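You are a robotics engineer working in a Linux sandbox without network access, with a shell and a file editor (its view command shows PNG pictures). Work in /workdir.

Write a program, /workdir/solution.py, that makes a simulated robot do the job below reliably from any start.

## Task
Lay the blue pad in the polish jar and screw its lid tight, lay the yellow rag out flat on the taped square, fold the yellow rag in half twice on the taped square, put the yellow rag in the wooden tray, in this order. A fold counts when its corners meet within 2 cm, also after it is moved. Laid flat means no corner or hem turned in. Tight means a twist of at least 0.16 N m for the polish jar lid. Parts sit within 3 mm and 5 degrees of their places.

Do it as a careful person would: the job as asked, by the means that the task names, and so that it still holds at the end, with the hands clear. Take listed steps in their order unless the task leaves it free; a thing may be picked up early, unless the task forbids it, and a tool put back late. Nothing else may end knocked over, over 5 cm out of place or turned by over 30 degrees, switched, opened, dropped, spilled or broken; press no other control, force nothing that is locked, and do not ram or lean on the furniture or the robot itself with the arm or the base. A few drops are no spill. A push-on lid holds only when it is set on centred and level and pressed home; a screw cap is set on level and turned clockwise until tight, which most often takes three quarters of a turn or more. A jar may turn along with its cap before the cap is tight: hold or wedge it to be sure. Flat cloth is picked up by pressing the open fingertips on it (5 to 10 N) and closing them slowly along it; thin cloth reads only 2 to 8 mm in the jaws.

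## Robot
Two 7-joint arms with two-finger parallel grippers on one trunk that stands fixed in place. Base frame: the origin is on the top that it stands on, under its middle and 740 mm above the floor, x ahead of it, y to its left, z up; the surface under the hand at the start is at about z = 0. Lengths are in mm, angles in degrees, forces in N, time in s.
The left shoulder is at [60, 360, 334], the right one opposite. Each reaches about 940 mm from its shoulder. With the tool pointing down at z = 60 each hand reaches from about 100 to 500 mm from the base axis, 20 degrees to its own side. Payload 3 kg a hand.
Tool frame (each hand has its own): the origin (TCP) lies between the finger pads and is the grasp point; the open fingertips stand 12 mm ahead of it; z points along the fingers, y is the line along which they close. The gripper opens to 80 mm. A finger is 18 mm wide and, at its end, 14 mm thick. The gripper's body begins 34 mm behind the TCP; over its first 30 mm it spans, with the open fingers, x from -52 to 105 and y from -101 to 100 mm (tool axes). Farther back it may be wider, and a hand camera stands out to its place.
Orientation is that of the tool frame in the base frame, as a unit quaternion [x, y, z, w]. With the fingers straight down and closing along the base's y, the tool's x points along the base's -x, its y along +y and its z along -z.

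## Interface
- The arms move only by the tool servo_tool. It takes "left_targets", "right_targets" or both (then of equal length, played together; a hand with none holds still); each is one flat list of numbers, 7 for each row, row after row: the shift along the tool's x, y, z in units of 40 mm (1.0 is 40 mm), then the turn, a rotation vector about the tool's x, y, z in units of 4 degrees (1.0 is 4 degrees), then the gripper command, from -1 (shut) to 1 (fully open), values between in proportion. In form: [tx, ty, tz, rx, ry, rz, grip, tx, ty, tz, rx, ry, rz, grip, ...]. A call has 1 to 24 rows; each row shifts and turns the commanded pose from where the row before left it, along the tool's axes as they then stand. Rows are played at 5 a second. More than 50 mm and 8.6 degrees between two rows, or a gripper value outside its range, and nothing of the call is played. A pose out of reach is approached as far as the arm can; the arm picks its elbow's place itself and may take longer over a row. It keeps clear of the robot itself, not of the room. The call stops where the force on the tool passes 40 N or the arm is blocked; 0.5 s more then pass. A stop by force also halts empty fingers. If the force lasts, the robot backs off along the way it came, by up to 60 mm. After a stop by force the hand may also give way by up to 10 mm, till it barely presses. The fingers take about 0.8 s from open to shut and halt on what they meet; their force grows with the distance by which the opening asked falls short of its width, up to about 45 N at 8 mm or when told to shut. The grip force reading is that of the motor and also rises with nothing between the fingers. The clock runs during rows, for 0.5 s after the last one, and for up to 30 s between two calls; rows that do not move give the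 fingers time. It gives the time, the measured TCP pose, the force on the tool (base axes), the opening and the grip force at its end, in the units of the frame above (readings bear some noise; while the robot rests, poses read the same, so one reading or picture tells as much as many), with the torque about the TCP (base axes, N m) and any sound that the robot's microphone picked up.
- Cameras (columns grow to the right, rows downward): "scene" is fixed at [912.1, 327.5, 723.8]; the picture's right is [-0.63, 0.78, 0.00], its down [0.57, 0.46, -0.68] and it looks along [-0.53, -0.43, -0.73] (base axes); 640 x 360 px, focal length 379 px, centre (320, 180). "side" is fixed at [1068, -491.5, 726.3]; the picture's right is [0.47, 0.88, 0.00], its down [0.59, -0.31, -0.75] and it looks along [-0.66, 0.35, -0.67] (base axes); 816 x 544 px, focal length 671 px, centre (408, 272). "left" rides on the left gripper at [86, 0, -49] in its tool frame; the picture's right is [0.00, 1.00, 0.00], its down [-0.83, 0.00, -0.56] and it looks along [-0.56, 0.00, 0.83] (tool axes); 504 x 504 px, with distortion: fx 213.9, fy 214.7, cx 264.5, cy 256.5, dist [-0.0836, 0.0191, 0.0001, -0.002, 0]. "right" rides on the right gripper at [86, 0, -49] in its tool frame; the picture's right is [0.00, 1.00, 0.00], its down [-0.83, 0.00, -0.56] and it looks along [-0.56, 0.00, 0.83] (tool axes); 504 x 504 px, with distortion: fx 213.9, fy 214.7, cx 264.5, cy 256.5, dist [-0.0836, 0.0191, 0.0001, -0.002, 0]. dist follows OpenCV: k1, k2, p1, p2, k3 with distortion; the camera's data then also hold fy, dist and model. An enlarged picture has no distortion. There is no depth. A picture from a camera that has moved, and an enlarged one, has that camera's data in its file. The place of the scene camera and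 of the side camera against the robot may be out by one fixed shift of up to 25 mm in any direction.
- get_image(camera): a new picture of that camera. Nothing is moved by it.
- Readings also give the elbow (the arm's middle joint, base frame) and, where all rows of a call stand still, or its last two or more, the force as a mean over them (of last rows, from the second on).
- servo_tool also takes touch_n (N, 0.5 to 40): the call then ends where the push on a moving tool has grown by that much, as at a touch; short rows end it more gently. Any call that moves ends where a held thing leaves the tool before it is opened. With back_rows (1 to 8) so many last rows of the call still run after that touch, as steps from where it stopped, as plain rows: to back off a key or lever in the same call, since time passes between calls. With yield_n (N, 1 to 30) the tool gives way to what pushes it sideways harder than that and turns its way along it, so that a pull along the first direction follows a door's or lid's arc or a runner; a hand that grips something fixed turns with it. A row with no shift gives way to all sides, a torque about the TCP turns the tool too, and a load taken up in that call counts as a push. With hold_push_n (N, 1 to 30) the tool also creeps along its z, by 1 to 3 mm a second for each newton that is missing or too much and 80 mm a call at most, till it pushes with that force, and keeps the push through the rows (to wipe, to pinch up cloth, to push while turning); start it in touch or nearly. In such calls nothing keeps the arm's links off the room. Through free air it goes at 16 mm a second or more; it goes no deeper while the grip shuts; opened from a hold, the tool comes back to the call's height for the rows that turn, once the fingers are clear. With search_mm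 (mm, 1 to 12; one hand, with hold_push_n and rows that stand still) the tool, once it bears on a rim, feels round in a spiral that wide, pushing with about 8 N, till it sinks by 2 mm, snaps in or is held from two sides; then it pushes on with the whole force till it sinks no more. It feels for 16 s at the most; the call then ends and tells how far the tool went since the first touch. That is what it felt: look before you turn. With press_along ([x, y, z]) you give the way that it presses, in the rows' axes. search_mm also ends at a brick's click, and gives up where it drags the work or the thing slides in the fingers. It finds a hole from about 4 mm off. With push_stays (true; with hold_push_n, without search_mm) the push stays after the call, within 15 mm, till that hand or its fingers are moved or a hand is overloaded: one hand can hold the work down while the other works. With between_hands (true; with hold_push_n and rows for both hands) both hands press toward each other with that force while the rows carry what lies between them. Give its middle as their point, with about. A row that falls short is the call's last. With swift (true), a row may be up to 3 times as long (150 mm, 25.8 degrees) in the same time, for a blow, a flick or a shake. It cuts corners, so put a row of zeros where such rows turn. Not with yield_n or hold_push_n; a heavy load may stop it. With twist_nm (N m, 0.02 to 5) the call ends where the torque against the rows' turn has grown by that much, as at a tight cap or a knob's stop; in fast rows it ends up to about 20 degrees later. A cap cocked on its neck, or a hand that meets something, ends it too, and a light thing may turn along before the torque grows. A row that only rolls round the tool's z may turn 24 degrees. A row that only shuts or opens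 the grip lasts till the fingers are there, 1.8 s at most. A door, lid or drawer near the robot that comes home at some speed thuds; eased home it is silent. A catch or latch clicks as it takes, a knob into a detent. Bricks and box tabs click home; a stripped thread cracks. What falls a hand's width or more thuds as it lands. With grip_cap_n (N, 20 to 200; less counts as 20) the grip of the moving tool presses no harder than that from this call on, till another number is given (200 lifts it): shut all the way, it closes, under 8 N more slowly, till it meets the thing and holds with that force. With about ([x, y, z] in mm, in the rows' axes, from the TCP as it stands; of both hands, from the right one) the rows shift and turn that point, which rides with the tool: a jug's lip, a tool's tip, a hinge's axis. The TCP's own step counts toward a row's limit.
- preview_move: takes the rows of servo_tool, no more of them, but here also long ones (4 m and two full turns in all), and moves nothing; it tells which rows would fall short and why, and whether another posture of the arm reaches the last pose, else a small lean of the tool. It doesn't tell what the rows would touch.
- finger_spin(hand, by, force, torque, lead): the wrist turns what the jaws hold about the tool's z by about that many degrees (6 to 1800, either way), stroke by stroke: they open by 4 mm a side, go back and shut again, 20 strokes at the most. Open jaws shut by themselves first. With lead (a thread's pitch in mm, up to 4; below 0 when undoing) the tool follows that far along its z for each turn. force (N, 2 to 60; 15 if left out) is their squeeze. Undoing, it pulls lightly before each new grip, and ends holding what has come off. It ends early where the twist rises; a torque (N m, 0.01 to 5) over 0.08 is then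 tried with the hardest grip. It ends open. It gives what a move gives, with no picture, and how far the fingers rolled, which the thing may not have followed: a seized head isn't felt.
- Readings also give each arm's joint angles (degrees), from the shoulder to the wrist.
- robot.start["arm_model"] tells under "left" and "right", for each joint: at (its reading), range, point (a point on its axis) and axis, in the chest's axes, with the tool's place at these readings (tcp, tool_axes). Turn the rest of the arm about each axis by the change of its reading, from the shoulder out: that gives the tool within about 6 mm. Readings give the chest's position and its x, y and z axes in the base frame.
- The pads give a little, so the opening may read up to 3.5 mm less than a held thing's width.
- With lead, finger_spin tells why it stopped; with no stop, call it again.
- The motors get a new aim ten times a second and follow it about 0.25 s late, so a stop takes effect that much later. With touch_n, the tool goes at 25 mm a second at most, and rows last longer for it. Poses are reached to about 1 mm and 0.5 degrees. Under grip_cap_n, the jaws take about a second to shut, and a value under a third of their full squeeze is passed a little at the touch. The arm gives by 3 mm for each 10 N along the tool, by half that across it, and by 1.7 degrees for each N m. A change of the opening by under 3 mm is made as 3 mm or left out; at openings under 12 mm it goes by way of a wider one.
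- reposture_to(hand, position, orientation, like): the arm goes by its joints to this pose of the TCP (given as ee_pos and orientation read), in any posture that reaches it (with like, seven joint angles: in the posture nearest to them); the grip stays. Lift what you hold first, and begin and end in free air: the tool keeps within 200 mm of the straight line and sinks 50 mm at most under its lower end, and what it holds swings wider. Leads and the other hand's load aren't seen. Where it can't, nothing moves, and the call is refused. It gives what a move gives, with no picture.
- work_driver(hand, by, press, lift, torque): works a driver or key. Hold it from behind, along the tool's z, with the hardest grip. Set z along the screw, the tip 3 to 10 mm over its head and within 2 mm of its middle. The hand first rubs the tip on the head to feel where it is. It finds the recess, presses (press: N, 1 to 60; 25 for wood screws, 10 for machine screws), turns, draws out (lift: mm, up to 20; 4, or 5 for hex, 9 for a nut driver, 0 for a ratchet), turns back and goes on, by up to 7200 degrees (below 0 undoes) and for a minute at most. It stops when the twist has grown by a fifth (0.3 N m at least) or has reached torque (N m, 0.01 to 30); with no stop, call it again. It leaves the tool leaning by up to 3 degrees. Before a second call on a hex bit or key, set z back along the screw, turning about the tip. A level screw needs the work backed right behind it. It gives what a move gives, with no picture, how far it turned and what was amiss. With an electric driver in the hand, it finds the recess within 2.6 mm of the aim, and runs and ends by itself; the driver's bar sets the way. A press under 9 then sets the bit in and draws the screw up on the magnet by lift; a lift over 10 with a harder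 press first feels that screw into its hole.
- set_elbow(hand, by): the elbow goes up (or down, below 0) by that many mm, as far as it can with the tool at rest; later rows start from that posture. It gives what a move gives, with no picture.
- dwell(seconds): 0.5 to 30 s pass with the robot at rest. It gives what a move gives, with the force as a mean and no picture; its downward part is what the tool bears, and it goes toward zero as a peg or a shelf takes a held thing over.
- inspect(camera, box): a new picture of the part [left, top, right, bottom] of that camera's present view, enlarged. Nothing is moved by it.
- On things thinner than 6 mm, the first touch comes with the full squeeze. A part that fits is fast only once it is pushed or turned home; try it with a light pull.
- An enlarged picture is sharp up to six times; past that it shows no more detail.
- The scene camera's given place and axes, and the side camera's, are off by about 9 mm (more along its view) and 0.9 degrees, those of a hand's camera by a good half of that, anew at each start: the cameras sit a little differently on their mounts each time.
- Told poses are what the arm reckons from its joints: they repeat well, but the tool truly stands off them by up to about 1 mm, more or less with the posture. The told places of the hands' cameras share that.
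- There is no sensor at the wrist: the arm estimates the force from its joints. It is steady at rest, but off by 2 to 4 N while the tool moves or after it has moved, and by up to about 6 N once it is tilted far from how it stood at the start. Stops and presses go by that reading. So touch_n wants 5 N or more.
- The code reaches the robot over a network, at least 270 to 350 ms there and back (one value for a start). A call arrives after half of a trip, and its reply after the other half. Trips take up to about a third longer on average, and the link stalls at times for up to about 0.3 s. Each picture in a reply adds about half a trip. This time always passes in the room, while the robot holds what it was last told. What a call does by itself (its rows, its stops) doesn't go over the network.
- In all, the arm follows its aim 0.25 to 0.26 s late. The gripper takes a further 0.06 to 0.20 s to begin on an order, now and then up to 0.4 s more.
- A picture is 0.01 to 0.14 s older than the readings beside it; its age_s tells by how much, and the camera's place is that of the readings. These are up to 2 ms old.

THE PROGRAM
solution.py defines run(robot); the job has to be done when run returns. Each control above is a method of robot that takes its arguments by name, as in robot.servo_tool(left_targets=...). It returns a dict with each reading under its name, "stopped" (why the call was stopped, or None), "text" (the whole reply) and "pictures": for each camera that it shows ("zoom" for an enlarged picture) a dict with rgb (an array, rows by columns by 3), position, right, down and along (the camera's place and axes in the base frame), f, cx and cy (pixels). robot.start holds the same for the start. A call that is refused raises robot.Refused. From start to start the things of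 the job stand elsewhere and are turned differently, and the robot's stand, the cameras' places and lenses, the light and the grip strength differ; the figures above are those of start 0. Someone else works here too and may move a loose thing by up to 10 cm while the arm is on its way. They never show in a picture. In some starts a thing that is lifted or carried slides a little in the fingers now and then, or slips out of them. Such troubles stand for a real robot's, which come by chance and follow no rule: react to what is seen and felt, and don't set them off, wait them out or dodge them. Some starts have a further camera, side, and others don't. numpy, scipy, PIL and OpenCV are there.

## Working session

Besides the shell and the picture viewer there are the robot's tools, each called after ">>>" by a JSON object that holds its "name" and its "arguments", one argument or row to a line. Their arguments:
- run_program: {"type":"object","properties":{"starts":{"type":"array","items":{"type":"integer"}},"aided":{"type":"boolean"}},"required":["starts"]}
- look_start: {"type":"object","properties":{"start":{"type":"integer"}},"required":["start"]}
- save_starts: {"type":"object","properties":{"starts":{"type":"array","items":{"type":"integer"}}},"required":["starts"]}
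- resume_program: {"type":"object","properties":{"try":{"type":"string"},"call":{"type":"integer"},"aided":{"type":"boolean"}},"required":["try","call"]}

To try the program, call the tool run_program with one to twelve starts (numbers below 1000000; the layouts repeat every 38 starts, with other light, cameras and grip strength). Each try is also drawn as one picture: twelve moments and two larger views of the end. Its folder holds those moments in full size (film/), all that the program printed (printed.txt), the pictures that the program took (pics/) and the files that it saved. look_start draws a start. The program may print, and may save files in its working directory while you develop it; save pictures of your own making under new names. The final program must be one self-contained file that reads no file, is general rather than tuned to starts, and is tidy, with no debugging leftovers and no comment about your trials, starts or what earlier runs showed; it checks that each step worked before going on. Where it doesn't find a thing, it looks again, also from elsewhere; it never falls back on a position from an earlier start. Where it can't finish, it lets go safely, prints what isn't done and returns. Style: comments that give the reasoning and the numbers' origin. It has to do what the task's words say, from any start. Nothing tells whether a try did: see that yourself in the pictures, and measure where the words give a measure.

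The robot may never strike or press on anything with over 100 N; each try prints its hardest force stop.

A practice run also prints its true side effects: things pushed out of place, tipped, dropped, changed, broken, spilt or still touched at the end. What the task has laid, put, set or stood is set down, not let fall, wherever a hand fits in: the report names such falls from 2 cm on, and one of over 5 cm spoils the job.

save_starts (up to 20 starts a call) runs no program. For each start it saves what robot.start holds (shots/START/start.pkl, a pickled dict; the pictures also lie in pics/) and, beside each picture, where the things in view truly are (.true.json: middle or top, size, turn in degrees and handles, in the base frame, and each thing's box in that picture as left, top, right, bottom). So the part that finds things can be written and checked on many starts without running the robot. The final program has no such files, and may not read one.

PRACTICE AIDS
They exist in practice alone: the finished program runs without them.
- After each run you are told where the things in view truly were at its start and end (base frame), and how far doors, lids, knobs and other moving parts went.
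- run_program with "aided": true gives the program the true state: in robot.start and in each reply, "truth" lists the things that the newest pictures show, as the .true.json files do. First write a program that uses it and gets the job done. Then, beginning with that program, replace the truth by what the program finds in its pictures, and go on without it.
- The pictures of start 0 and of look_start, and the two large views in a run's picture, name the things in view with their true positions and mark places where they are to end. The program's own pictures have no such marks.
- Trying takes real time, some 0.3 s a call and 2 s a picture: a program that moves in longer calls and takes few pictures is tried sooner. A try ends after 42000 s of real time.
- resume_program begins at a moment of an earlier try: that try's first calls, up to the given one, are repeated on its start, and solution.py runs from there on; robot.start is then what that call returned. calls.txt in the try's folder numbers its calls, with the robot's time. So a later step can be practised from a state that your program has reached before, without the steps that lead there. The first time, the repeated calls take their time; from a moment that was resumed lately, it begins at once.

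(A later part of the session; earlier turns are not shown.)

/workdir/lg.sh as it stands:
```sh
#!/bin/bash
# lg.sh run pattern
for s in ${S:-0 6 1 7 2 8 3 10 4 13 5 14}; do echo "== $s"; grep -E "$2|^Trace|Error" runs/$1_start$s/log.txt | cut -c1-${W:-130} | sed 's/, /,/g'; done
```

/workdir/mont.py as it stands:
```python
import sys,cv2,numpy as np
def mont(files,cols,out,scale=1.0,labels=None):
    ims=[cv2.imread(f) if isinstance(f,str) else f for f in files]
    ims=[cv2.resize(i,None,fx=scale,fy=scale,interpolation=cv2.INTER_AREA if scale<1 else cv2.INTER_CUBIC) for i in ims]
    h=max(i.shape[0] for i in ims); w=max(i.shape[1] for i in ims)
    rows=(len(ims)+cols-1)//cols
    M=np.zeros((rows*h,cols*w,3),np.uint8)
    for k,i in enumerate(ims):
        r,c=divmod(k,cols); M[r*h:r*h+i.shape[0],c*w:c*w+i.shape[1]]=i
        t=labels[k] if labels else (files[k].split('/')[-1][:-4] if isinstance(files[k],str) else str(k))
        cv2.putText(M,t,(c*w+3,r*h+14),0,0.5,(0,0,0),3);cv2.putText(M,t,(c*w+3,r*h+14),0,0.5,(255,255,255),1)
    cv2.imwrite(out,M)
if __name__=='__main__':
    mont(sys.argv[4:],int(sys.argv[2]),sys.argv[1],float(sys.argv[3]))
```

```bash
cd /workdir && cat src/tape.py src/eyes.py src/ragsee.py src/dev.py
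```

```text
def table_colour(view):
    """The mean colour of the grey top in this picture: the camera's white balance."""
    colours = view.plan(Grid((480, -100), (200, 350), 5)).reshape(-1, 3)
    grey = np.ptp(colours, axis=1) < 0.3 * colours.max(axis=1)
    colour = np.median(colours[grey], axis=0) if grey.sum() > 50 else np.ones(3)
    return colour / colour.mean()


def blueness(colours):
    """Of white-balanced colours: the top reads 0, tape and pad 0.2, rag and wood -0.3."""
    return (colours[..., 2] - colours[..., 0]) / (colours.sum(-1) + 15)


class Square:
    """The taped square: four strips, each a line normal . p = offset on the top."""

    def __init__(self, angles, offsets):
        self.angles, self.offsets = np.array(angles, float), np.array(offsets, float)

    @property
    def normals(self):
        return heading(self.angles)

    @property
    def corners(self):
        n, d = self.normals, self.offsets
        return np.array([np.linalg.solve(n[[i - 1, i]], d[[i - 1, i]]) for i in range(4)])

    @property
    def centre(self):
        return self.corners.mean(axis=0)

    @property
    def yaw(self):
        return float(np.mean(self.angles - [0, 90, 180, 270]))

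    def margin(self, points):
        """How far the outermost point lies inside the middle line of the tape."""
        return float((self.offsets - np.asarray(points)[:, :2] @ self.normals.T).min())


def find_square(views):
    """A first fit: the turn at which the blue on the top falls into two pairs of lines."""
    grid = Grid((450, -150), (330, 450), 3)
    blue = sum((blueness(v.plan(grid)) > 0.1).astype(int) for v in views)
    points = grid.place(np.argwhere(blue >= 2))
    if len(points) < 500:
        return None
    best = (0, None)
    for yaw in np.arange(-45, 45, 1.0):
        score, lines = 0, []
        for normal in heading([yaw, yaw + 90]):
            counts = np.bincount((points @ normal + 1500).astype(int), minlength=3000)
            counts = ndimage.gaussian_filter1d(counts.astype(float), 6)
            first = counts.argmax()
            score += counts[first]
            counts[max(first - 150, 0):first + 150] = 0
            score += counts.max()
            lines.append(sorted([first - 1500, counts.argmax() - 1500]))
        if score > best[0]:
            (x0, x1), (y0, y1) = lines
            best = (score, Square(yaw + np.array([0, 90, 180, 270]), [x1, y1, -x0, -y0]))
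    return best[1]


def tape_marks(view, square):
    """Where the middle of each strip shows in a picture: (directions, strip numbers)."""
    across = np.arange(-30, 30.1, 1.0)
    corners, marks, strips = square.corners, [], []
    for i, normal in enumerate(square.normals):
        along = np.linspace(corners[i], corners[(i + 1) % 4], 40)[4:-4]
        points = along[:, None] + across[None, :, None] * normal
        colours = view.sample(np.dstack([points, np.zeros(points.shape[:2])]))
        for row, colour in zip(points, colours):
            blue = blueness(colour)
            on = np.flatnonzero(blue > blue.max() / 2)
            if blue.max() < 0.13 or not 13 <= len(on) <= 26 or np.ptp(on) >= len(on):
                continue
            a, b = on[0], on[-1]
            if a < 6 or b > len(across) - 7:
                continue
            # Bare top must show on both sides, or a finger or the rag shifts the middle.
            beside = colour[[a - 6, b + 6]]
            bright = beside.sum(-1)
            if np.abs(blueness(beside)).max() > 0.05 or bright.min() < 0.8 * bright.max():
                continue
            weight = np.clip(blue[a - 5:b + 6] / blue.max() - 0.2, 0, 0.6)
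            marks.append([*(weight @ row[a - 5:b + 6] / weight.sum()), 0.0])
            strips.append(i)
    if not marks:
        return np.zeros((0, 3)), np.zeros(0, int)
    return view.flat_pixels(view.project(marks)), np.array(strips)


def calibrate(views, square):
    """Fits both hand cameras' mounts and the square, so that every picture shows the
    tape in the same place. `views` maps a hand to its pictures."""
    mounts = np.zeros((2, 6))
    spread = np.array([0.5, 0.5, 0.5, 5.0, 5.0, 10.0])  # about the stated error of a mount
    for _ in range(2):
        seen = [(k, v, *tape_marks(v, square)) for k, hand in enumerate(HANDS) for v in views[hand]]

        def misfit(x):
            lines, errors = Square(x[12:16], x[16:20]), []
            for k, view, flat, strips in seen:
                view.remount(x[6 * k:6 * k + 6])
                spots = view.on_plane(flat)
                off = (spots[:, :2] * lines.normals[strips]).sum(-1) - lines.offsets[strips]
                errors.append(off * 350 / np.linalg.norm(spots - view.pos, axis=1))
            return np.concatenate(errors + [(x[:12].reshape(2, 6) / spread).ravel() * 0.5])

        fit = least_squares(misfit, np.r_[mounts.ravel(), square.angles, square.offsets],
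                            loss="soft_l1", f_scale=0.7)
        mounts, square = fit.x[:12].reshape(2, 6), Square(fit.x[12:16], fit.x[16:20])
        errors = misfit(fit.x)[:-12]
    return dict(zip(HANDS, mounts)), square, errors
class Eyes:
    """The hand cameras. They sit up to 2 cm off their told places, so they are first fitted
    on the tape; the fixed cameras are too far off and too often hidden to be of use."""

    # Poses (position, yaw, pitch) that show the tape from different sides and heights.
    SURVEY = ({"left": ((520, 100, 300), -20, 25), "right": ((470, -200, 300), 0, 25)},
              {"left": ((460, 60, 220), -90, 10), "right": ((480, -220, 220), 80, 10)},
              {"left": ((450, 70, 300), -160, 20), "right": ((430, -260, 300), 150, 20)})

    def __init__(self, rig):
        self.rig = rig
        views = {hand: [View(rig.robot.start["pictures"][hand])] for hand in HANDS}
        for poses in self.SURVEY:
            rig.move(**{hand: (np.array(p, float), down(yaw, pitch), 80)
                        for hand, (p, yaw, pitch) in poses.items()})
            for hand in HANDS:
                views[hand].append(View(rig.robot.get_image(camera=hand)["pictures"][hand]))
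        self.white = {hand: np.median([table_colour(v) for v in views[hand]], axis=0).astype(np.float32)
                      for hand in HANDS}
        for hand in HANDS:
            for view in views[hand]:
                view.rgb /= self.white[hand]
        square = find_square(views["left"] + views["right"])
        self.mounts, self.square, errors = calibrate(views, square)
        self.survey = views

    def view(self, hand, box=None):
        if box is None:
            reply = self.rig.robot.get_image(camera=hand)
            picture = reply["pictures"][hand]
        else:
            reply = self.rig.robot.inspect(camera=hand, box=[int(x) for x in box])
            picture = reply["pictures"]["zoom"]
        self.reply = reply
        view = View(picture, self.mounts[hand])
        view.rgb /= self.white[hand]
        return view


def yellowness(colours):
    """The rag reads 0.13; the top, the tape, the wood and the green board read about 0."""
    red, green, blue = np.moveaxis(colours, -1, 0)
    return np.minimum(2 * green - red - blue, (red - blue) / 2) / (red + green + blue + 15)


class Outline:
    """The rag's outline on the top."""

    def __init__(self, view, grid, z=2.0, level=0.055):
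        yellow = cv2.GaussianBlur(yellowness(view.plan(grid, z)), (0, 0), 1.0)
        core = ndimage.binary_opening(yellow > 0.075, iterations=2)
        mask = (yellow > level) & ndimage.binary_dilation(core, iterations=12)
        contours, _ = cv2.findContours(mask.astype(np.uint8), cv2.RETR_EXTERNAL, cv2.CHAIN_APPROX_NONE)
        contour = max(contours, key=cv2.contourArea)[:, 0, ::-1]
        self.points = grid.place(contour)
        self.area = cv2.contourArea(contour) * grid.step ** 2
        yaw = wrap(4 * cv2.minAreaRect(self.points.astype(np.float32))[2]) / 4
        # far left, near left, near right, far right
        self.corners = self.points[(self.points @ heading(yaw + np.array([45, 135, 225, 315])).T).argmax(axis=0)]

    def middle(self, side, inset=0.0):
        """The middle of a side (0 left, 1 near, 2 right, 3 far) and the way inward."""
        a, b = self.corners[side], self.corners[(side + 1) % 4]
        along = unit(b - a)
        inward = np.array([-along[1], along[0]])
        offsets = self.points - (a + b) / 2
        depth = offsets[np.abs(offsets @ along) < 25] @ inward
        return (a + b) / 2 + (np.median(depth[depth < 50]) + inset) * inward, inward


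import builtins, os
def start_no(): return int(os.getcwd().split('start')[-1].split('_')[0])
_log=open('log.txt','a')
def print(*a):
    builtins.print(*a,file=_log,flush=True)
def rag(r):
    t=[t for t in r.get('truth',[]) if t['name']=='yellow rag']
    return t[0] if t else None
def ragp(r):
    t=rag(r)
    return f"RAG {[[int(x) for x in c] for c in t['own_corners']]} open {t['lies_open']} top {t['top_z']}" if t else 'RAG none'
```

```bash
cd /workdir && cat src/e10.py src/e12.py src/e13.py src/m12.py src/m15.py
```

```text
np.set_printoptions(precision=0, suppress=True, linewidth=200)
def show(g,tag,hs=HANDS):
    r=g.now; print(tag,int(r['time']),*[f"{h[0]} z{r[h+'_ee_pos'][2]} F{r[h+'_force'][2]} w{r[h+'_width']} g{r[h+'_finger_force']}" for h in hs],(r.get('stopped') or '')[11:50], 'SHORT' if 'out of reach' in r['text'] else '')
def pinch(g,goals,w,press):
    g.move(**{h:(at(xy,60),down(yaw),w) for h,(xy,yaw) in goals.items()})
    Z=lambda f:14.8-f/1.9
    leg=lambda z,w,**k:dict({h:(at(xy,z),None,w) for h,(xy,yaw) in goals.items()},**k)
    g.follow([leg(24,w,step=20),leg(17,w,step=4),leg(Z(press),w,step=1,rest=1)]); show(g,' down')
    for k in range(5):
        now=max(g.width(h) for h in goals); f=press
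        if g.now['stopped'] and 'force' in g.now['stopped']: f=2
        legs=[leg(Z(f),now,step=1)] if g.now['stopped'] else []
        legs+=[leg(Z(f)+0.05*(-1)**i,x) for i,x in enumerate(np.arange(w-8,11,-8).tolist()+[0]) if x<now-3 or x==0]
        if g.follow(legs): break
        show(g,' STOP')
    show(g,' pinch')
def look(g,e,tag):
    c=e.square.centre
    g.move(right=(at(c+[15,0],340),down(0,30),80),left=(at(c+[-30,370],330),down(-45),80))
    v=e.view('right'); t=rag(e.reply); o=Outline(v,Grid(c,260))
    print(tag,ragp(e.reply).replace(', ',','),spread(t) if tag!='FLAT' else ''); print('  seen',o.corners.astype(int).tolist(),int(o.area)); return o,t
def spread(t):
    C=np.array(t['own_corners']); return [round(float(np.linalg.norm(C[i]-C[j]))) for i,j in ((0,1),(2,3),(0,3),(1,2),(0,2),(1,3))]
def lay(g,base,way,total,L,var,zend):
    leg=lambda d,z,**k:dict({h:(at(p+way*(d-total),z),) for h,p in base.items()},**k)
    if var==0: pre=leg(0,L+10,step=30,rest=3); legs=[leg(84,L-34,step=48)]
    else: pre=leg(88,L+20,step=30,rest=3); legs=[leg(0,L+12,step=48),leg(35,L-21,step=49),leg(80,L-40,step=49)]
    g.follow([pre])
    g.follow(legs+[leg(total-25,zend+8,step=25),leg(total,zend,step=12)]); show(g,' lay')
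def release(g,hands,w,shift=0):
    g.follow([dict({h:(None,None,w) for h in hands},rest=1),{h:(g.aim[h][0]+[0,0,70],) for h in hands}])
def flatten(g,e,zr=60,sep=280):
    c=np.array([334,-226.]); d=np.array([1,1])/2**.5
    g.move(left=(at([500,60],250),down(-90)),right=(at([400,-260],250),down(45)))
    pinch(g,{'right':(c+25*d,45),'left':(np.array([484,-48.]),-160)},60,3)
    both=lambda x,z,tilt=0,**kw: dict(right=(np.array([x,-140-sep/2,z]),turn((0,1,0),-tilt)@down(45)),left=(np.array([x,-140+sep/2,z]),turn((0,1,0),-tilt)@down(-45)),**kw)
    g.follow([dict(right=(g.aim['right'][0]+[15,0,50],),left=(g.aim['left'][0]+[0,0,50],),step=25),dict(right=(at([600,-265],370),down(45)),left=(at([600,-15],370),down(-45)),step=35),both(600,370,step=10)])
    if not g.follow([both(750,370,25,step=30,rest=2),both(750,300,25,step=25,rest=1),both(640,290,step=25),both(360,zr+20,step=30),both(338,zr,step=10)]): raise Exception('lay')
    g.follow([dict(right=(None,None,60),left=(None,None,60),rest=3),dict(right=(g.aim['right'][0]+[40,0,60],),left=(g.aim['left'][0]+[0,0,60],))])
    return look(g,e,'FLAT')
def fold1(g,e,o,shift,var=2):
    n,_=o.middle(1,14); f,_=o.middle(3,14); u=unit(f-n); v=np.array([-u[1],u[0]]); a=bearing(u); n=n-shift*v; f=f-shift*v
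    g.move(right=(at(f-[0,60],200),down(a+180)),left=(at(n+[0,100],200),down(a)))
    pinch(g,{'right':(f,a+180),'left':(n,a)},60,6)
    hf=np.linalg.norm(f-n)/2; m=np.array([480,-56.])
    g.follow([dict(right=(at(f,200),),left=(at(n,200),),step=25),dict(right=(at([480+hf,-140],200),down(180)),left=(at([480-hf,-140],200),down(0)),step=25)])
    lay(g,{'right':m+[hf,0],'left':m-[hf,0]},np.array([0,1.]),250,165,var,22)
    release(g,HANDS,40)
    g.move(right=(at([600,-300],250),down(90)),left=(at([400,100],250),down(-45)))
    return look(g,e,'FOLD1')
def run(robot):
    try: main(robot)
    except Exception:
        import traceback; print(traceback.format_exc())
def stage(g,tag,P=None,half=170):
    cam='side' if 'side' in g.robot.start['pictures'] else 'scene'
    V=View(g.robot.start['pictures'][cam]); P=np.array(P if P is not None else [480,-140,60.])
    c=V.project(P); r=half*V.focal[0]/length(P-V.pos); H,W=V.rgb.shape[:2]
    c=np.clip(c,[r,r*.75],[W-r-1,H-r*.75-1])
    t=rag(g.robot.inspect(camera=cam,box=[int(x) for x in (c[0]-r,c[1]-r*.75,c[0]+r,c[1]+r*.75)]))
    if not t: print(tag,'none'); return None
    C=np.array(t['own_corners'],float); print(tag,str(C.astype(int).tolist()).replace(' ',''),'top',t['top_z'],spread(t)); return C
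def pinch3(g,goals,press,st=8,tag=''):
    # goals: hand -> (contact xy, yaw, tilt, opening, slide vector while closing)
    P={}
    for h,(xy,yaw,tilt,w,slide) in goals.items():
        R=down(yaw,-tilt); c=R@np.array([9. if tilt else 0,0,14.3]); P[h]=[at(xy,0)-c,R,w,at(slide,0) if slide is not None else np.zeros(3)]
    leg=lambda dz,x=99,**k:dict({h:(p+[0,0,dz]+s*(1-min(x,w)/w),R,min(x,w)) for h,(p,R,w,s) in P.items()},**k)
    w=max(p[2] for p in P.values())
    for k in range(3):
        g.follow([leg(45),leg(12,step=20),leg(4.5,step=4)] if k==0 else [leg(12,rest=3),leg(4.5,step=4)])
        dz=0.5-press/1.9
        ok=g.follow([leg(dz,step=1,rest=1)])
        print('  ',tag,'down',*[f"{h[0]} z{g.pos(h)[2]-P[h][0][2]:.1f} F{g.force(h)[2]}" for h in goals])
        for j in range(3):
            if not ok and 'force' in (g.now['stopped'] or ''): break
            now=max(g.width(h) for h in goals)
            legs=[leg(dz,now,step=1)] if not ok else []
            ok=g.follow(legs+[leg(dz+0.06*(-1)**i,x) for i,x in enumerate(np.arange(w-st,11,-st).tolist()+[0]) if x<now-2 or x==0])
            if ok: break
        if ok: break
        show(g,'   STOP'); press=max(press-2,2)
    print('  ',tag,'held',*[f"{h[0]} w{g.width(h)}" for h in goals])
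    return {h:(p+s,R) for h,(p,R,w,s) in P.items()}
def lay2(g,base,way,total,L,rl,tag,zend=24):
    # base: hand -> (xy, axes, dz)
    ax=np.cross(UP,at(way,0))
    leg=lambda d,z,r=0,**k:dict({h:(at(p+way*(d-total),z+dz),turn(ax,r)@R) for h,(p,R,dz) in base.items()},**k)
    mid=np.mean([b[0] for b in base.values()],0)
    if rl: zend=max(zend,100*np.sin(np.radians(rl))-34*np.cos(np.radians(rl))+10)
    assert g.follow([leg(88,L+20,step=30,rest=3)]),'pre'
    stage(g,tag+' hang',at(mid+way*(88-total),90),200)
    ok=g.follow([leg(0,L+12,step=48),leg(35,L-21,step=49),leg(80,L-40,step=49),leg(total-25,zend+8,rl,step=25),leg(total,zend,rl,step=12)]); show(g,' lay')
    assert ok,'lay'
    stage(g,tag+' laid',at(mid-way*70,20))
    g.follow([dict({h:(None,None,36) for h in base},rest=1),{h:(g.aim[h][0]-g.aim[h][1][:,2]*45+[0,0,10],) for h in base}|{'step':20},{h:(g.aim[h][0]+[0,0,110],R) for h,(p,R,dz) in base.items()}])
    return stage(g,tag+' free',at(mid-way*70,20))
def flatten2(g,zr=60,sep=280):
    c=np.array([334,-226.]); d=np.array([1,1])/2**.5
    g.move(left=(at([500,60],200),down(-160),60),right=(at([380,-240],200),down(45),60))
    pinch4(g,{'right':(c+36*d,45,0,44,None),'left':(np.array([484,-48.]),-160,0,60,None)},4,8,'P0')
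    both=lambda x,z,tilt=0,**kw: dict(right=(np.array([x,-140-sep/2,z]),turn((0,1,0),-tilt)@down(45)),left=(np.array([x,-140+sep/2,z]),turn((0,1,0),-tilt)@down(-45)),**kw)
    assert g.follow([dict(right=(g.aim['right'][0]+[15,0,50],),left=(g.aim['left'][0]+[0,0,50],),step=25),dict(right=(at([600,-265],370),down(45)),left=(at([600,-15],370),down(-45)),step=35),both(600,370,step=10),
      both(750,370,25,step=30,rest=2),both(750,300,25,step=25,rest=1),both(640,290,step=25),both(360,zr+20,step=30),both(338,zr,step=10)])
    g.follow([dict(right=(None,None,60),left=(None,None,60),rest=3),dict(right=(g.aim['right'][0]+[40,0,60],),left=(g.aim['left'][0]+[0,0,60],)),
       dict(right=(at([520,-300],200),down(110)),left=(at([330,20],200),down(0))),dict(right=(at([650,-160],120),down(180)),left=(at([300,-120],120),down(0)))])
    return stage(g,'FLAT',half=270)
def foldA(g,C,w1):
    C=C[:,:2]; n=(C[2]+C[3])/2; f=(C[0]+C[1])/2; u=unit(f-n); a=bearing(u); n=n+14*u; f=f-14*u
    pinch4(g,{'left':(n,a,0,w1,None),'right':(f,a+180,0,w1,None)},6,8,'P1')
    hf=length(f-n)/2; m=np.array([480,-90.])
    g.follow([dict(right=(at(f,200),),left=(at(n,200),),step=25),dict(right=(at([480+hf,-140],200),down(180)),left=(at([480-hf,-140],200),down(0)),step=25)])
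    return lay2(g,{'right':(m+[hf,0],down(180),0),'left':(m-[hf,0],down(0),0)},np.array([0,1.]),230,173,0,'F1',22)

def pinch4(g,goals,press,st,tag):
    P={}
    for k in range(3):
        P.update(pinch3(g,goals,press,st,tag))
        for j in range(3):
            if g.follow([{h:(P[h][0]+[0,0,5],P[h][1],0) for h in goals}|{'step':2.5}]): break
            show(g,'   STOP up')
        goals={h:x for h,x in goals.items() if g.width(h)<1.7}
        if not goals: break
        press+=1.5
    return P
def main(robot):
    g=Rig(robot); s=start_no(); e=Eyes(g)
    k=[0,1,2,3,4,5,6,7,8,10,13,14].index(s)
    w1=(44,60)[k%2]; r1=(0,40)[k//2%2]; r2=(0,45,45)[k%3]; wc=(80,60)[k//6]; ins=(42,30)[k//3%2]
    print('VAR w1',w1,'r1',r1,'r2',r2,'wc',wc,'ins',ins)
    o,t=flatten(g,e)
    if not t or t['lies_open']<0.8: return
    g.move(right=(at([650,-200],200),down(180)),left=(at([300,-40],200),down(0)))
    n,_=o.middle(1,14); f,_=o.middle(3,14); u=unit(f-n); a=bearing(u)
    pinch3(g,{'left':(n,a,0,w1,None),'right':(f,a+180,0,w1,None)},6,8,'P1'); stage(g,'P1',half=260)
    hf=length(f-n)/2; m=np.array([480,-90.])
    g.follow([dict(right=(at(f,200),),left=(at(n,200),),step=25),dict(right=(at([480+hf,-140],200),down(180)),left=(at([480-hf,-140],200),down(0)),step=25)])
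    lay2(g,{'right':(m+[hf,0],down(180),0),'left':(m-[hf,0],down(0),0)},np.array([0,1.]),230,165+(60-w1)/2,r1,'F1',22)
    g.move(right=(at([600,-300],250),down(90)),left=(at([400,100],250),down(-45)))
    o,t=look(g,e,'FOLD1')
    if max(spread(t)[:2])>50: return
    for j in range(2):
        hem,inw=o.middle(2,20); cre,_=o.middle(0,10); v=unit(cre-hem); a=bearing(v)
        g.move(right=(at(hem-[0,30],200),down(a)),left=(at(cre+[0,50],200),down(a+180)))
        P=pinch3(g,{'right':(hem,a,0,80,None),'left':(cre,a+180,0,wc,None)},5,3.2,'P2'); stage(g,'P2',at(hem,20),230)
        leg=lambda dz,w,**k:dict({h:(p+[0,0,dz],R,w) for h,(p,R) in P.items()},**k)
        g.follow([leg(36,0,step=12,rest=1)]); V=e.view('right'); al=at((-inw[1],inw[0]),0)
        y=yellowness(V.sample(np.array([[at(hem+inw*i,1)+al*j for j in(-6,0,6)] for i in(-8,-2,4)]))).mean(1)*100
        print('TWO yel',y)
        if (y.max()<6 or "mock" in os.getcwd()) and min(g.width('right'),g.width('left'))>1: break
        g.follow([leg(3,0,step=12),leg(-0.3,6,step=1)]+[leg(-0.3+0.06*(-1)**i,x) for i,x in enumerate(range(16,81,16))]+[leg(-0.3,80,rest=2)]); g.follow([leg(80,80)])
        g.move(right=(at([600,-300],250),down(90)),left=(at([400,100],250),down(-45))); o,t=look(g,e,'AGAIN')
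    else: return
    hf=length(P['left'][0][:2]-P['right'][0][:2])/2; m=np.array([570,-110.])
    g.follow([leg(200,0,step=25),dict(right=(at([440,-110-hf],215),down(90)),left=(at([440,-110+hf],215),down(-90)),step=25)])
    lay2(g,{'right':(m-[0,hf],down(90),0),'left':(m+[0,hf],down(-90),0)},np.array([1.,0]),260,175,r2,'F2',26)
    g.move(right=(at([470,-260],250),down(60)),left=(at([400,100],250),down(-45)))
    o,t=look(g,e,'FOLD2')
    if max(spread(t))>60 and "mock" not in os.getcwd(): return
    tray=[x for x in robot.start['truth'] if x['name']=='wooden tray'][0]; tc=np.array((tray.get('top') or tray['centre'])[:2]); ta=tray['yaw']-90
    w=ins+12; p,inw=o.middle(3,ins-w/2); yaw=bearing(-inw)+90
    P=pinch3(g,{'right':(p,yaw,0,w,inw*(w/2-2))},4,3.2,'P3'); stage(g,'P3',at(p+inw*60,20))
    way=heading(ta); L=205-ins; p=P['right'][0]; end=112-18-ins+112
    Q=lambda d,z,**kw:dict(right=(at(tc+way*(d-112),z),down(ta+90)),**kw)
    assert g.follow([dict(right=(at(p,L+65),),step=25),Q(-45,L+65,step=30,rest=2)])
    stage(g,'T hang',at(tc-way*150,130),200)
    assert g.follow([Q(-45,L+20,step=20),Q(15,L+12,step=20),Q(end-10,42,step=20),Q(end,34,step=10)])
    stage(g,'T laid',at(tc,20))
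    g.follow([dict(right=(g.aim['right'][0]+at(way*8,0),None,22),rest=2),dict(right=(g.aim['right'][0]+at(way*8,70),),step=20)])
    g.move(right=(at(tc-[10,0],300),down(0,30),80)); e.view('right'); t=rag(e.reply)
    print('TRAY',((np.array(t['own_corners'])[:,:2]-tc)@heading([ta,ta+90]).T).astype(int).tolist(),[c[2] for c in t['own_corners']],t['top_z'],spread(t))
def main(robot):
    g=Rig(robot); s=start_no()
    k=[0,1,2,3,4,5,6,7,8,10,13,14].index(s); d=(17,25)[k%2]; tilt=(20,10,0)[k//2%3]; w=42; press=4.5
    print('VAR d',d,'tilt',tilt)
    C=foldA(g,flatten2(g),40)[:,:2]
    if max(length(C[0]-C[1]),length(C[2]-C[3]))>30: return
    u=unit(C[0]+C[1]-C[2]-C[3]); v=np.array([-u[1],u[0]]); a=bearing(v); mid=C.mean(0); top=(C[0]+C[3])/2; bot=(C[1]+C[2])/2
    p=top+v*(34+26); wr=52
    g.follow([dict(right=(at([560,-230],90),down(a+90),wr),left=(at([380,60],200),down(-45))),dict(right=(at(p,40),),left=(at(mid+v*300,150),down(a+180))),dict(right=(at(p,19),),step=10),dict(right=(at(p,13.0),),step=1.2,rest=1)]); show(g,' drag')
    g.follow([dict(right=(at(p+v*x/2,13+0.06*(-1)**i),None,wr-x)) for i,x in enumerate(np.linspace(0,d,int(d/3.3)+1)[1:])]+[dict(right=(at(p+v*d/2,13),),rest=1)]); show(g,' drag')
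    g.follow([dict(right=(at(p+v*d/2,60),),step=12),dict(right=(at(bot,50),down(a,-tilt),w))]); robot.get_image(camera='right'); C=stage(g,'EXP',at(bot,20),230)[:,:2]
    cre=mid+v*153; hem=bot+v*(3 if tilt else 9)
    g.move(left=(at(cre+v*20,80),down(a+180)))
    P=pinch3(g,{'right':(hem,a,tilt,w,None),'left':(cre,a+180,0,w,None)},press,3.2,'P2')
    stage(g,'P2',at(hem,20),230)
    leg=lambda dz,w,**k:dict({h:(p+[0,0,dz],R,w) for h,(p,R) in P.items()},**k)
    g.follow([leg(36,0,step=12,rest=1)]); robot.get_image(camera='right'); robot.get_image(camera='left')
    hf=length(P['left'][0][:2]-P['right'][0][:2])/2; m=np.array([570,-110.]); Rr=down(90,-tilt); dz=P['right'][0][2]-P['left'][0][2]
    g.follow([leg(200,0,step=25),dict(right=(at([440,-110-hf],215+dz),Rr),left=(at([440,-110+hf],215),down(-90)),step=25)])
    lay2(g,{'right':(m-[0,hf],Rr,dz),'left':(m+[0,hf],down(-90),0)},np.array([1.,0]),260,175+(80-w)/2,0,'F2',26)
    g.move(right=(at([400,-260],120),down(45,10),80),left=(at([500,100],200),)); robot.get_image(camera='right')
```

```bash
cd /workdir && cat devlib.py vis.py mock.py | head -120; ls runs/023_start0 runs/023_start0/pics; ./lg.sh 023 "VAR|EXP|F1 free|F2 free|drag"
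```

```text
import glob,json,cv2,pickle,numpy as np,sys,time
from scipy.spatial.transform import Rotation as Rot
from scipy.optimize import least_squares
from scipy import ndimage
from vis import load
from mont import mont
np.set_printoptions(precision=2, suppress=True, linewidth=200)
def use(*names):
    import inspect
    G=inspect.stack()[1].frame.f_globals
    for n in names: exec(compile(open(f'/workdir/src/{n}.py').read(),n,'exec'),G)
def truth(s):
    T={}
    for c in ('scene','side','left','right'):
        for t in json.load(open(f'/workdir/shots/{s%38}/pics/000_{c}.true.json'))['things']:
            if 'centre' in t or t['name']=='taped square': T[t['name']]=t
    return T
import json,cv2,numpy as np
np.set_printoptions(precision=2, suppress=True, linewidth=200)
def load(f):
    f=f.replace('.png','')
    p=json.load(open(f+'.json')); p={k:(np.array(v) if isinstance(v,list) else v) for k,v in p.items()}
    p['rgb']=cv2.imread(f+'.png')[:,:,::-1].copy(); return p
def project(p,P):
    P=np.asarray(P,float); d=P-p['position']
    x,y,z=d@p['right'],d@p['down'],d@p['along']; z=np.maximum(z,1e-3); x=x/z;y=y/z
    if 'dist' in p:
        k1,k2,p1,p2,k3=p['dist']; r2=np.minimum(x*x+y*y,6); k=1+k1*r2+k2*r2*r2+k3*r2**3
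        x,y=x*k+2*p1*x*y+p2*(r2+2*x*x),y*k+p1*(r2+2*y*y)+2*p2*x*y
    return np.stack([p['f']*x+p['cx'],p.get('fy',p['f'])*y+p['cy']],-1)
def ortho(p,c,half,res=1.0,z=0):
    a=np.arange(-half,half,res); X,Y=np.meshgrid(c[0]+a,c[1]+a,indexing='ij')
    uv=project(p,np.stack([X,Y,np.full_like(X,z)],-1)).astype(np.float32)
    return cv2.remap(p['rgb'],uv[...,0],uv[...,1],cv2.INTER_CUBIC)
"""Smoke test: kinematics only, pictures drawn from a fixed plan view."""
import sys,os,pickle,copy,json,numpy as np,cv2
from scipy.spatial.transform import Rotation as Rot
class Refused(Exception): pass
class Mock:
    Refused=Refused
    def __init__(s,n):
        s.start=pickle.load(open(f'/workdir/shots/{n}/start.pkl','rb')); s.t=0; s.calls=0
        s.truth=json.load(open(f'/workdir/shots/{n}/pics/000_scene.true.json'))['things']; s.start['truth']=s.truth
        for t in s.truth:
            if t['name']=='yellow rag': t['lies_open']=1; t['own_corners']=[[660,-200,1],[660,-195,1],[300,-195,1],[300,-200,1]]
        s.p={h:np.array(s.start[h+'_ee_pos'],float) for h in('left','right')}
        s.R={h:Rot.from_quat(s.start[h+'_orientation']).as_matrix() for h in s.p}; s.w={h:80 for h in s.p}
        M=np.full((1200,1600,3),120,np.uint8); s.M=M
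        def box(x0,x1,y0,y1,c): M[x0:x1,y0+800:y1+800]=c
        box(275,685,-349,69,(40,90,200)); box(295,665,-329,49,(120,120,120)); box(313,647,-323,43,(220,200,60))
        for h in s.p: s.start['pictures'][h]=s.pic(h)
    def pic(s,h):
        R=s.R[h]; P=dict(position=s.p[h]+R@[86,0,-49],right=R@[0,1,0],down=R@[-.829,0,-.559],along=R@[-.559,0,.829],f=214.,cx=252.,cy=252.)
        v,u=np.indices((504,504)); d=((u-252)/214)[...,None]*P['right']+((v-252)/214)[...,None]*P['down']+P['along']
        k=-P['position'][2]/np.minimum(d[...,2],-1e-3); X=P['position']+d*k[...,None]
        P['rgb']=cv2.remap(s.M,(X[...,1]+800).astype('f4'),X[...,0].astype('f4'),cv2.INTER_LINEAR,borderValue=(100,100,100)); return P
    def rep(s,**k):
        s.calls+=1; r=dict(time=s.t,stopped=None,text='',truth=s.truth,pictures={},**k)
        for h in s.p: r.update({h+'_ee_pos':s.p[h].round(1).tolist(),h+'_orientation':Rot.from_matrix(s.R[h]).as_quat().tolist(),h+'_width':max(s.w[h],3),h+'_force':[0,0,0],h+'_moment':[0,0,0],h+'_finger_force':1.,h+'_joint angles':[0]*7})
        return r
    def servo_tool(s,left_targets=None,right_targets=None,**o):
        for h,T in(('left',left_targets),('right',right_targets)):
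            if T is None: continue
            T=np.array(T).reshape(-1,7); assert 1<=len(T)<=24; n=len(T)
            for r in T:
                m=3 if o.get('swift') else 1; roll=np.linalg.norm(r[3:5])<1e-6
                assert np.linalg.norm(r[:3])*40<=50*m and np.linalg.norm(r[3:6])*4<=(24 if roll else 8.6*m),r
                s.p[h]=s.p[h]+s.R[h]@r[:3]*40; s.R[h]=s.R[h]@Rot.from_rotvec(r[3:6]*4,degrees=True).as_matrix(); s.w[h]=(r[6]+1)*40
        s.t+=n/5+.8; return s.rep()
    def get_image(s,camera):
        r=s.rep(); r['pictures']={camera:s.pic(camera if camera in s.p else 'right')}; return r
    def inspect(s,camera,box):
        r=s.rep(); r['pictures']={'zoom':s.pic(camera if camera in s.p else 'right')}; return r
    def dwell(s,seconds): return s.rep()
    def preview_move(s,**k): return s.rep()
if __name__=='__main__':
    n=int(sys.argv[1]) if len(sys.argv)>1 else 0
    d=f'/tmp/mock_start{n}'; os.makedirs(d,exist_ok=True); os.chdir(d); open('log.txt','w')
    G={}; exec(compile(open('/workdir/solution.py').read(),'solution.py','exec'),G); m=Mock(n); G['run'](m); print('mock ok',m.calls,'calls',round(m.t),'s')
runs/023_start0:
calls.txt
film
film.png
log.txt
pics
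printed.txt
solution.py

runs/023_start0/pics:
000_left.json
000_left.png
000_right.json
000_right.png
000_scene.json
000_scene.png
000_side.json
000_side.png
040_zoom.json
040_zoom.png
049_zoom.json
049_zoom.png
052_zoom.json
052_zoom.png
054_zoom.json
054_zoom.png
060_right.json
060_right.png
061_zoom.json
061_zoom.png
067_zoom.json
067_zoom.png
070_right.json
070_right.png
071_left.json
071_left.png
074_zoom.json
074_zoom.png
077_zoom.json
077_zoom.png
079_zoom.json
079_zoom.png
081_right.json
081_right.png
== 0
VAR d 17 tilt 20
F1 free [[665,-240,2],[658,-231,1],[286,-233,1],[289,-238,5]] top 16.0 [11,7,376,372,379,369]
 drag 116 l z150.0 F-0.1 w36.2 g0.0 r z14.4 F13.5 w52.2 g0.0  
 drag 118 l z150.1 F0.0 w36.2 g0.1 r z14.7 F6.3 w33.8 g0.7  
EXP [[662,-240,2],[655,-231,1],[289,-234,1],[293,-239,5]] top 15.0 [11,8,369,366,373,362]
F2 free [[436,-285,1],[625,-221,21],[308,-240,1],[443,-289,4]] top 46.0 [201,144,9,318,136,195]
== 6
VAR d 17 tilt 20
F1 free [[672,-240,2],[658,-236,1],[287,-196,3],[296,-220,2]] top 44.0 [15,26,377,373,388,362]
 drag 126 l z148.9 F0.2 w35.6 g0.0 r z14.6 F4.4 w52.4 g0.1  
 drag 129 l z148.9 F0.3 w35.6 g0.0 r z14.5 F2.8 w35.6 g0.0  
EXP [[670,-240,2],[656,-237,1],[289,-198,3],[298,-221,1]] top 34.0 [14,25,372,369,383,358]
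F2 free [[411,-247,1],[543,-35,13],[331,-244,3],[417,-202,14]] top 55.0 [250,96,47,298,80,209]
== 1
VAR d 25 tilt 20
F1 free [[668,-240,1],[648,-235,1],[278,-221,1],[292,-239,6]] top 25.0 [21,23,376,370,390,356]
 drag 90 l z150.3 F0.2 w36.0 g0.1 r z14.8 F5.1 w51.6 g0.3  
 drag 92 l z150.3 F0.3 w36.0 g0.0 r z14.7 F5.6 w27.2 g0.9  
EXP [[663,-241,2],[646,-234,1],[282,-222,1],[298,-241,6]] top 25.0 [18,25,365,364,381,348]
F2 free [[399,-184,1],[404,-185,2],[402,-199,1],[425,-218,7]] top 25.0 [5,30,43,14,15,39]
== 7
VAR d 25 tilt 20
F1 free [[662,-243,2],[678,-231,1],[306,-252,1],[287,-196,2]] top 22.0 [20,59,378,373,356,393]
== 2
VAR d 17 tilt 10
F1 free [[663,-243,3],[668,-234,1],[296,-235,1],[290,-197,2]] top 23.0 [10,38,376,372,367,380]
== 8
VAR d 17 tilt 10
F1 free [[722,-217,10],[689,-242,44],[506,-12,1],[417,-314,1]] top 51.0 [54,315,320,297,298,285]
== 3
VAR d 25 tilt 10
Traceback (most recent call last):
AssertionError: pre
== 10
VAR d 25 tilt 10
F1 free [[733,-206,1],[688,-223,1],[529,-49,1],[419,-315,3]] top 57.0 [48,288,332,236,257,284]
== 4
VAR d 17 tilt 0
F1 free [[678,-240,2],[670,-233,1],[297,-234,3],[302,-239,6]] top 16.0 [11,8,376,373,381,368]
 drag 84 l z150.4 F-0.6 w36.0 g0.0 r z14.8 F3.8 w52.4 g0.2  
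 drag 87 l z150.4 F-0.7 w36.0 g0.0 r z14.6 F4.2 w32.6 g1.0  
EXP [[675,-241,2],[668,-233,1],[299,-235,3],[305,-240,6]] top 15.0 [11,8,370,369,376,363]
F2 free [[409,-193,1],[439,-82,1],[397,-114,1],[401,-188,6]] top 40.0 [115,74,11,53,80,113]
== 13
VAR d 17 tilt 0
F1 free [[663,-241,3],[665,-231,1],[293,-233,1],[310,-216,3]] top 33.0 [10,24,354,372,370,355]
 drag 124 l z150.2 F-0.7 w35.5 g0.1 r z15.5 F0.7 w51.5 g0.2  
 drag 126 l z150.2 F-0.7 w35.5 g0.1 r z15.7 F0.9 w33.8 g0.1  
EXP [[663,-241,3],[665,-231,1],[293,-233,1],[310,-216,3]] top 33.0 [10,24,354,372,370,355]
F2 free [[412,-187,1],[447,-42,1],[351,-164,1],[408,-219,1]] top 31.0 [149,79,32,155,65,181]
== 5
VAR d 25 tilt 0
F1 free [[673,-239,2],[668,-232,1],[294,-237,2],[296,-242,7]] top 13.0 [9,7,377,374,379,372]
 drag 77 l z150.8 F1.4 w36.4 g0.0 r z15.2 F2.1 w51.5 g0.0  
 drag 79 l z150.8 F1.4 w36.4 g0.0 r z14.9 F2.1 w26.0 g0.0  
EXP [[670,-237,2],[665,-231,1],[298,-235,3],[299,-241,8]] top 11.0 [8,8,371,367,372,366]
F2 free [[379,-14,3],[390,-13,1],[348,-120,2],[387,-158,5]] top 44.0 [11,55,144,115,110,145]
== 14
VAR d 25 tilt 0
F1 free [[671,-241,2],[665,-234,1],[294,-234,1],[294,-243,5]] top 15.0 [9,10,377,371,377,371]
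 drag 82 l z151.0 F-1.8 w36.6 g0.1 r z15.4 F1.5 w51.4 g0.3  
 drag 85 l z151.0 F-1.7 w36.6 g0.1 r z15.2 F-0.3 w25.9 g0.3  
EXP [[666,-239,2],[660,-232,1],[298,-232,1],[299,-240,7]] top 13.0 [9,10,367,362,368,361]
F2 free [[422,-202,1],[442,15,1],[388,-98,1],[401,-187,5]] top 44.0 [218,90,26,125,109,206]
```

```bash
cd /workdir && cat mont.py; python -c "
from devlib import *
fs=[]
for s in (0,1,4,5,14,13):
    r=sorted(glob.glob(f'runs/023_start{s}/pics/*_right.png')); fs+=[r[1],r[2]]
ims=[cv2.resize(cv2.imread(f)[130:430,110:410],(400,400),interpolation=cv2.INTER_CUBIC) for f in fs]
cv2.imwrite('/tmp/a.png',np.vstack([np.hstack(ims[i:i+4]) for i in range(0,12,4)]))
"
```

```text
import sys,cv2,numpy as np
def mont(files,cols,out,scale=1.0,labels=None):
    ims=[cv2.imread(f) if isinstance(f,str) else f for f in files]
    ims=[cv2.resize(i,None,fx=scale,fy=scale,interpolation=cv2.INTER_AREA if scale<1 else cv2.INTER_CUBIC) for i in ims]
    h=max(i.shape[0] for i in ims); w=max(i.shape[1] for i in ims)
    rows=(len(ims)+cols-1)//cols
    M=np.zeros((rows*h,cols*w,3),np.uint8)
    for k,i in enumerate(ims):
        r,c=divmod(k,cols); M[r*h:r*h+i.shape[0],c*w:c*w+i.shape[1]]=i
        t=labels[k] if labels else (files[k].split('/')[-1][:-4] if isinstance(files[k],str) else str(k))
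        cv2.putText(M,t,(c*w+3,r*h+14),0,0.5,(0,0,0),3);cv2.putText(M,t,(c*w+3,r*h+14),0,0.5,(255,255,255),1)
    cv2.imwrite(out,M)
if __name__=='__main__':
    mont(sys.argv[4:],int(sys.argv[2]),sys.argv[1],float(sys.argv[3]))
```

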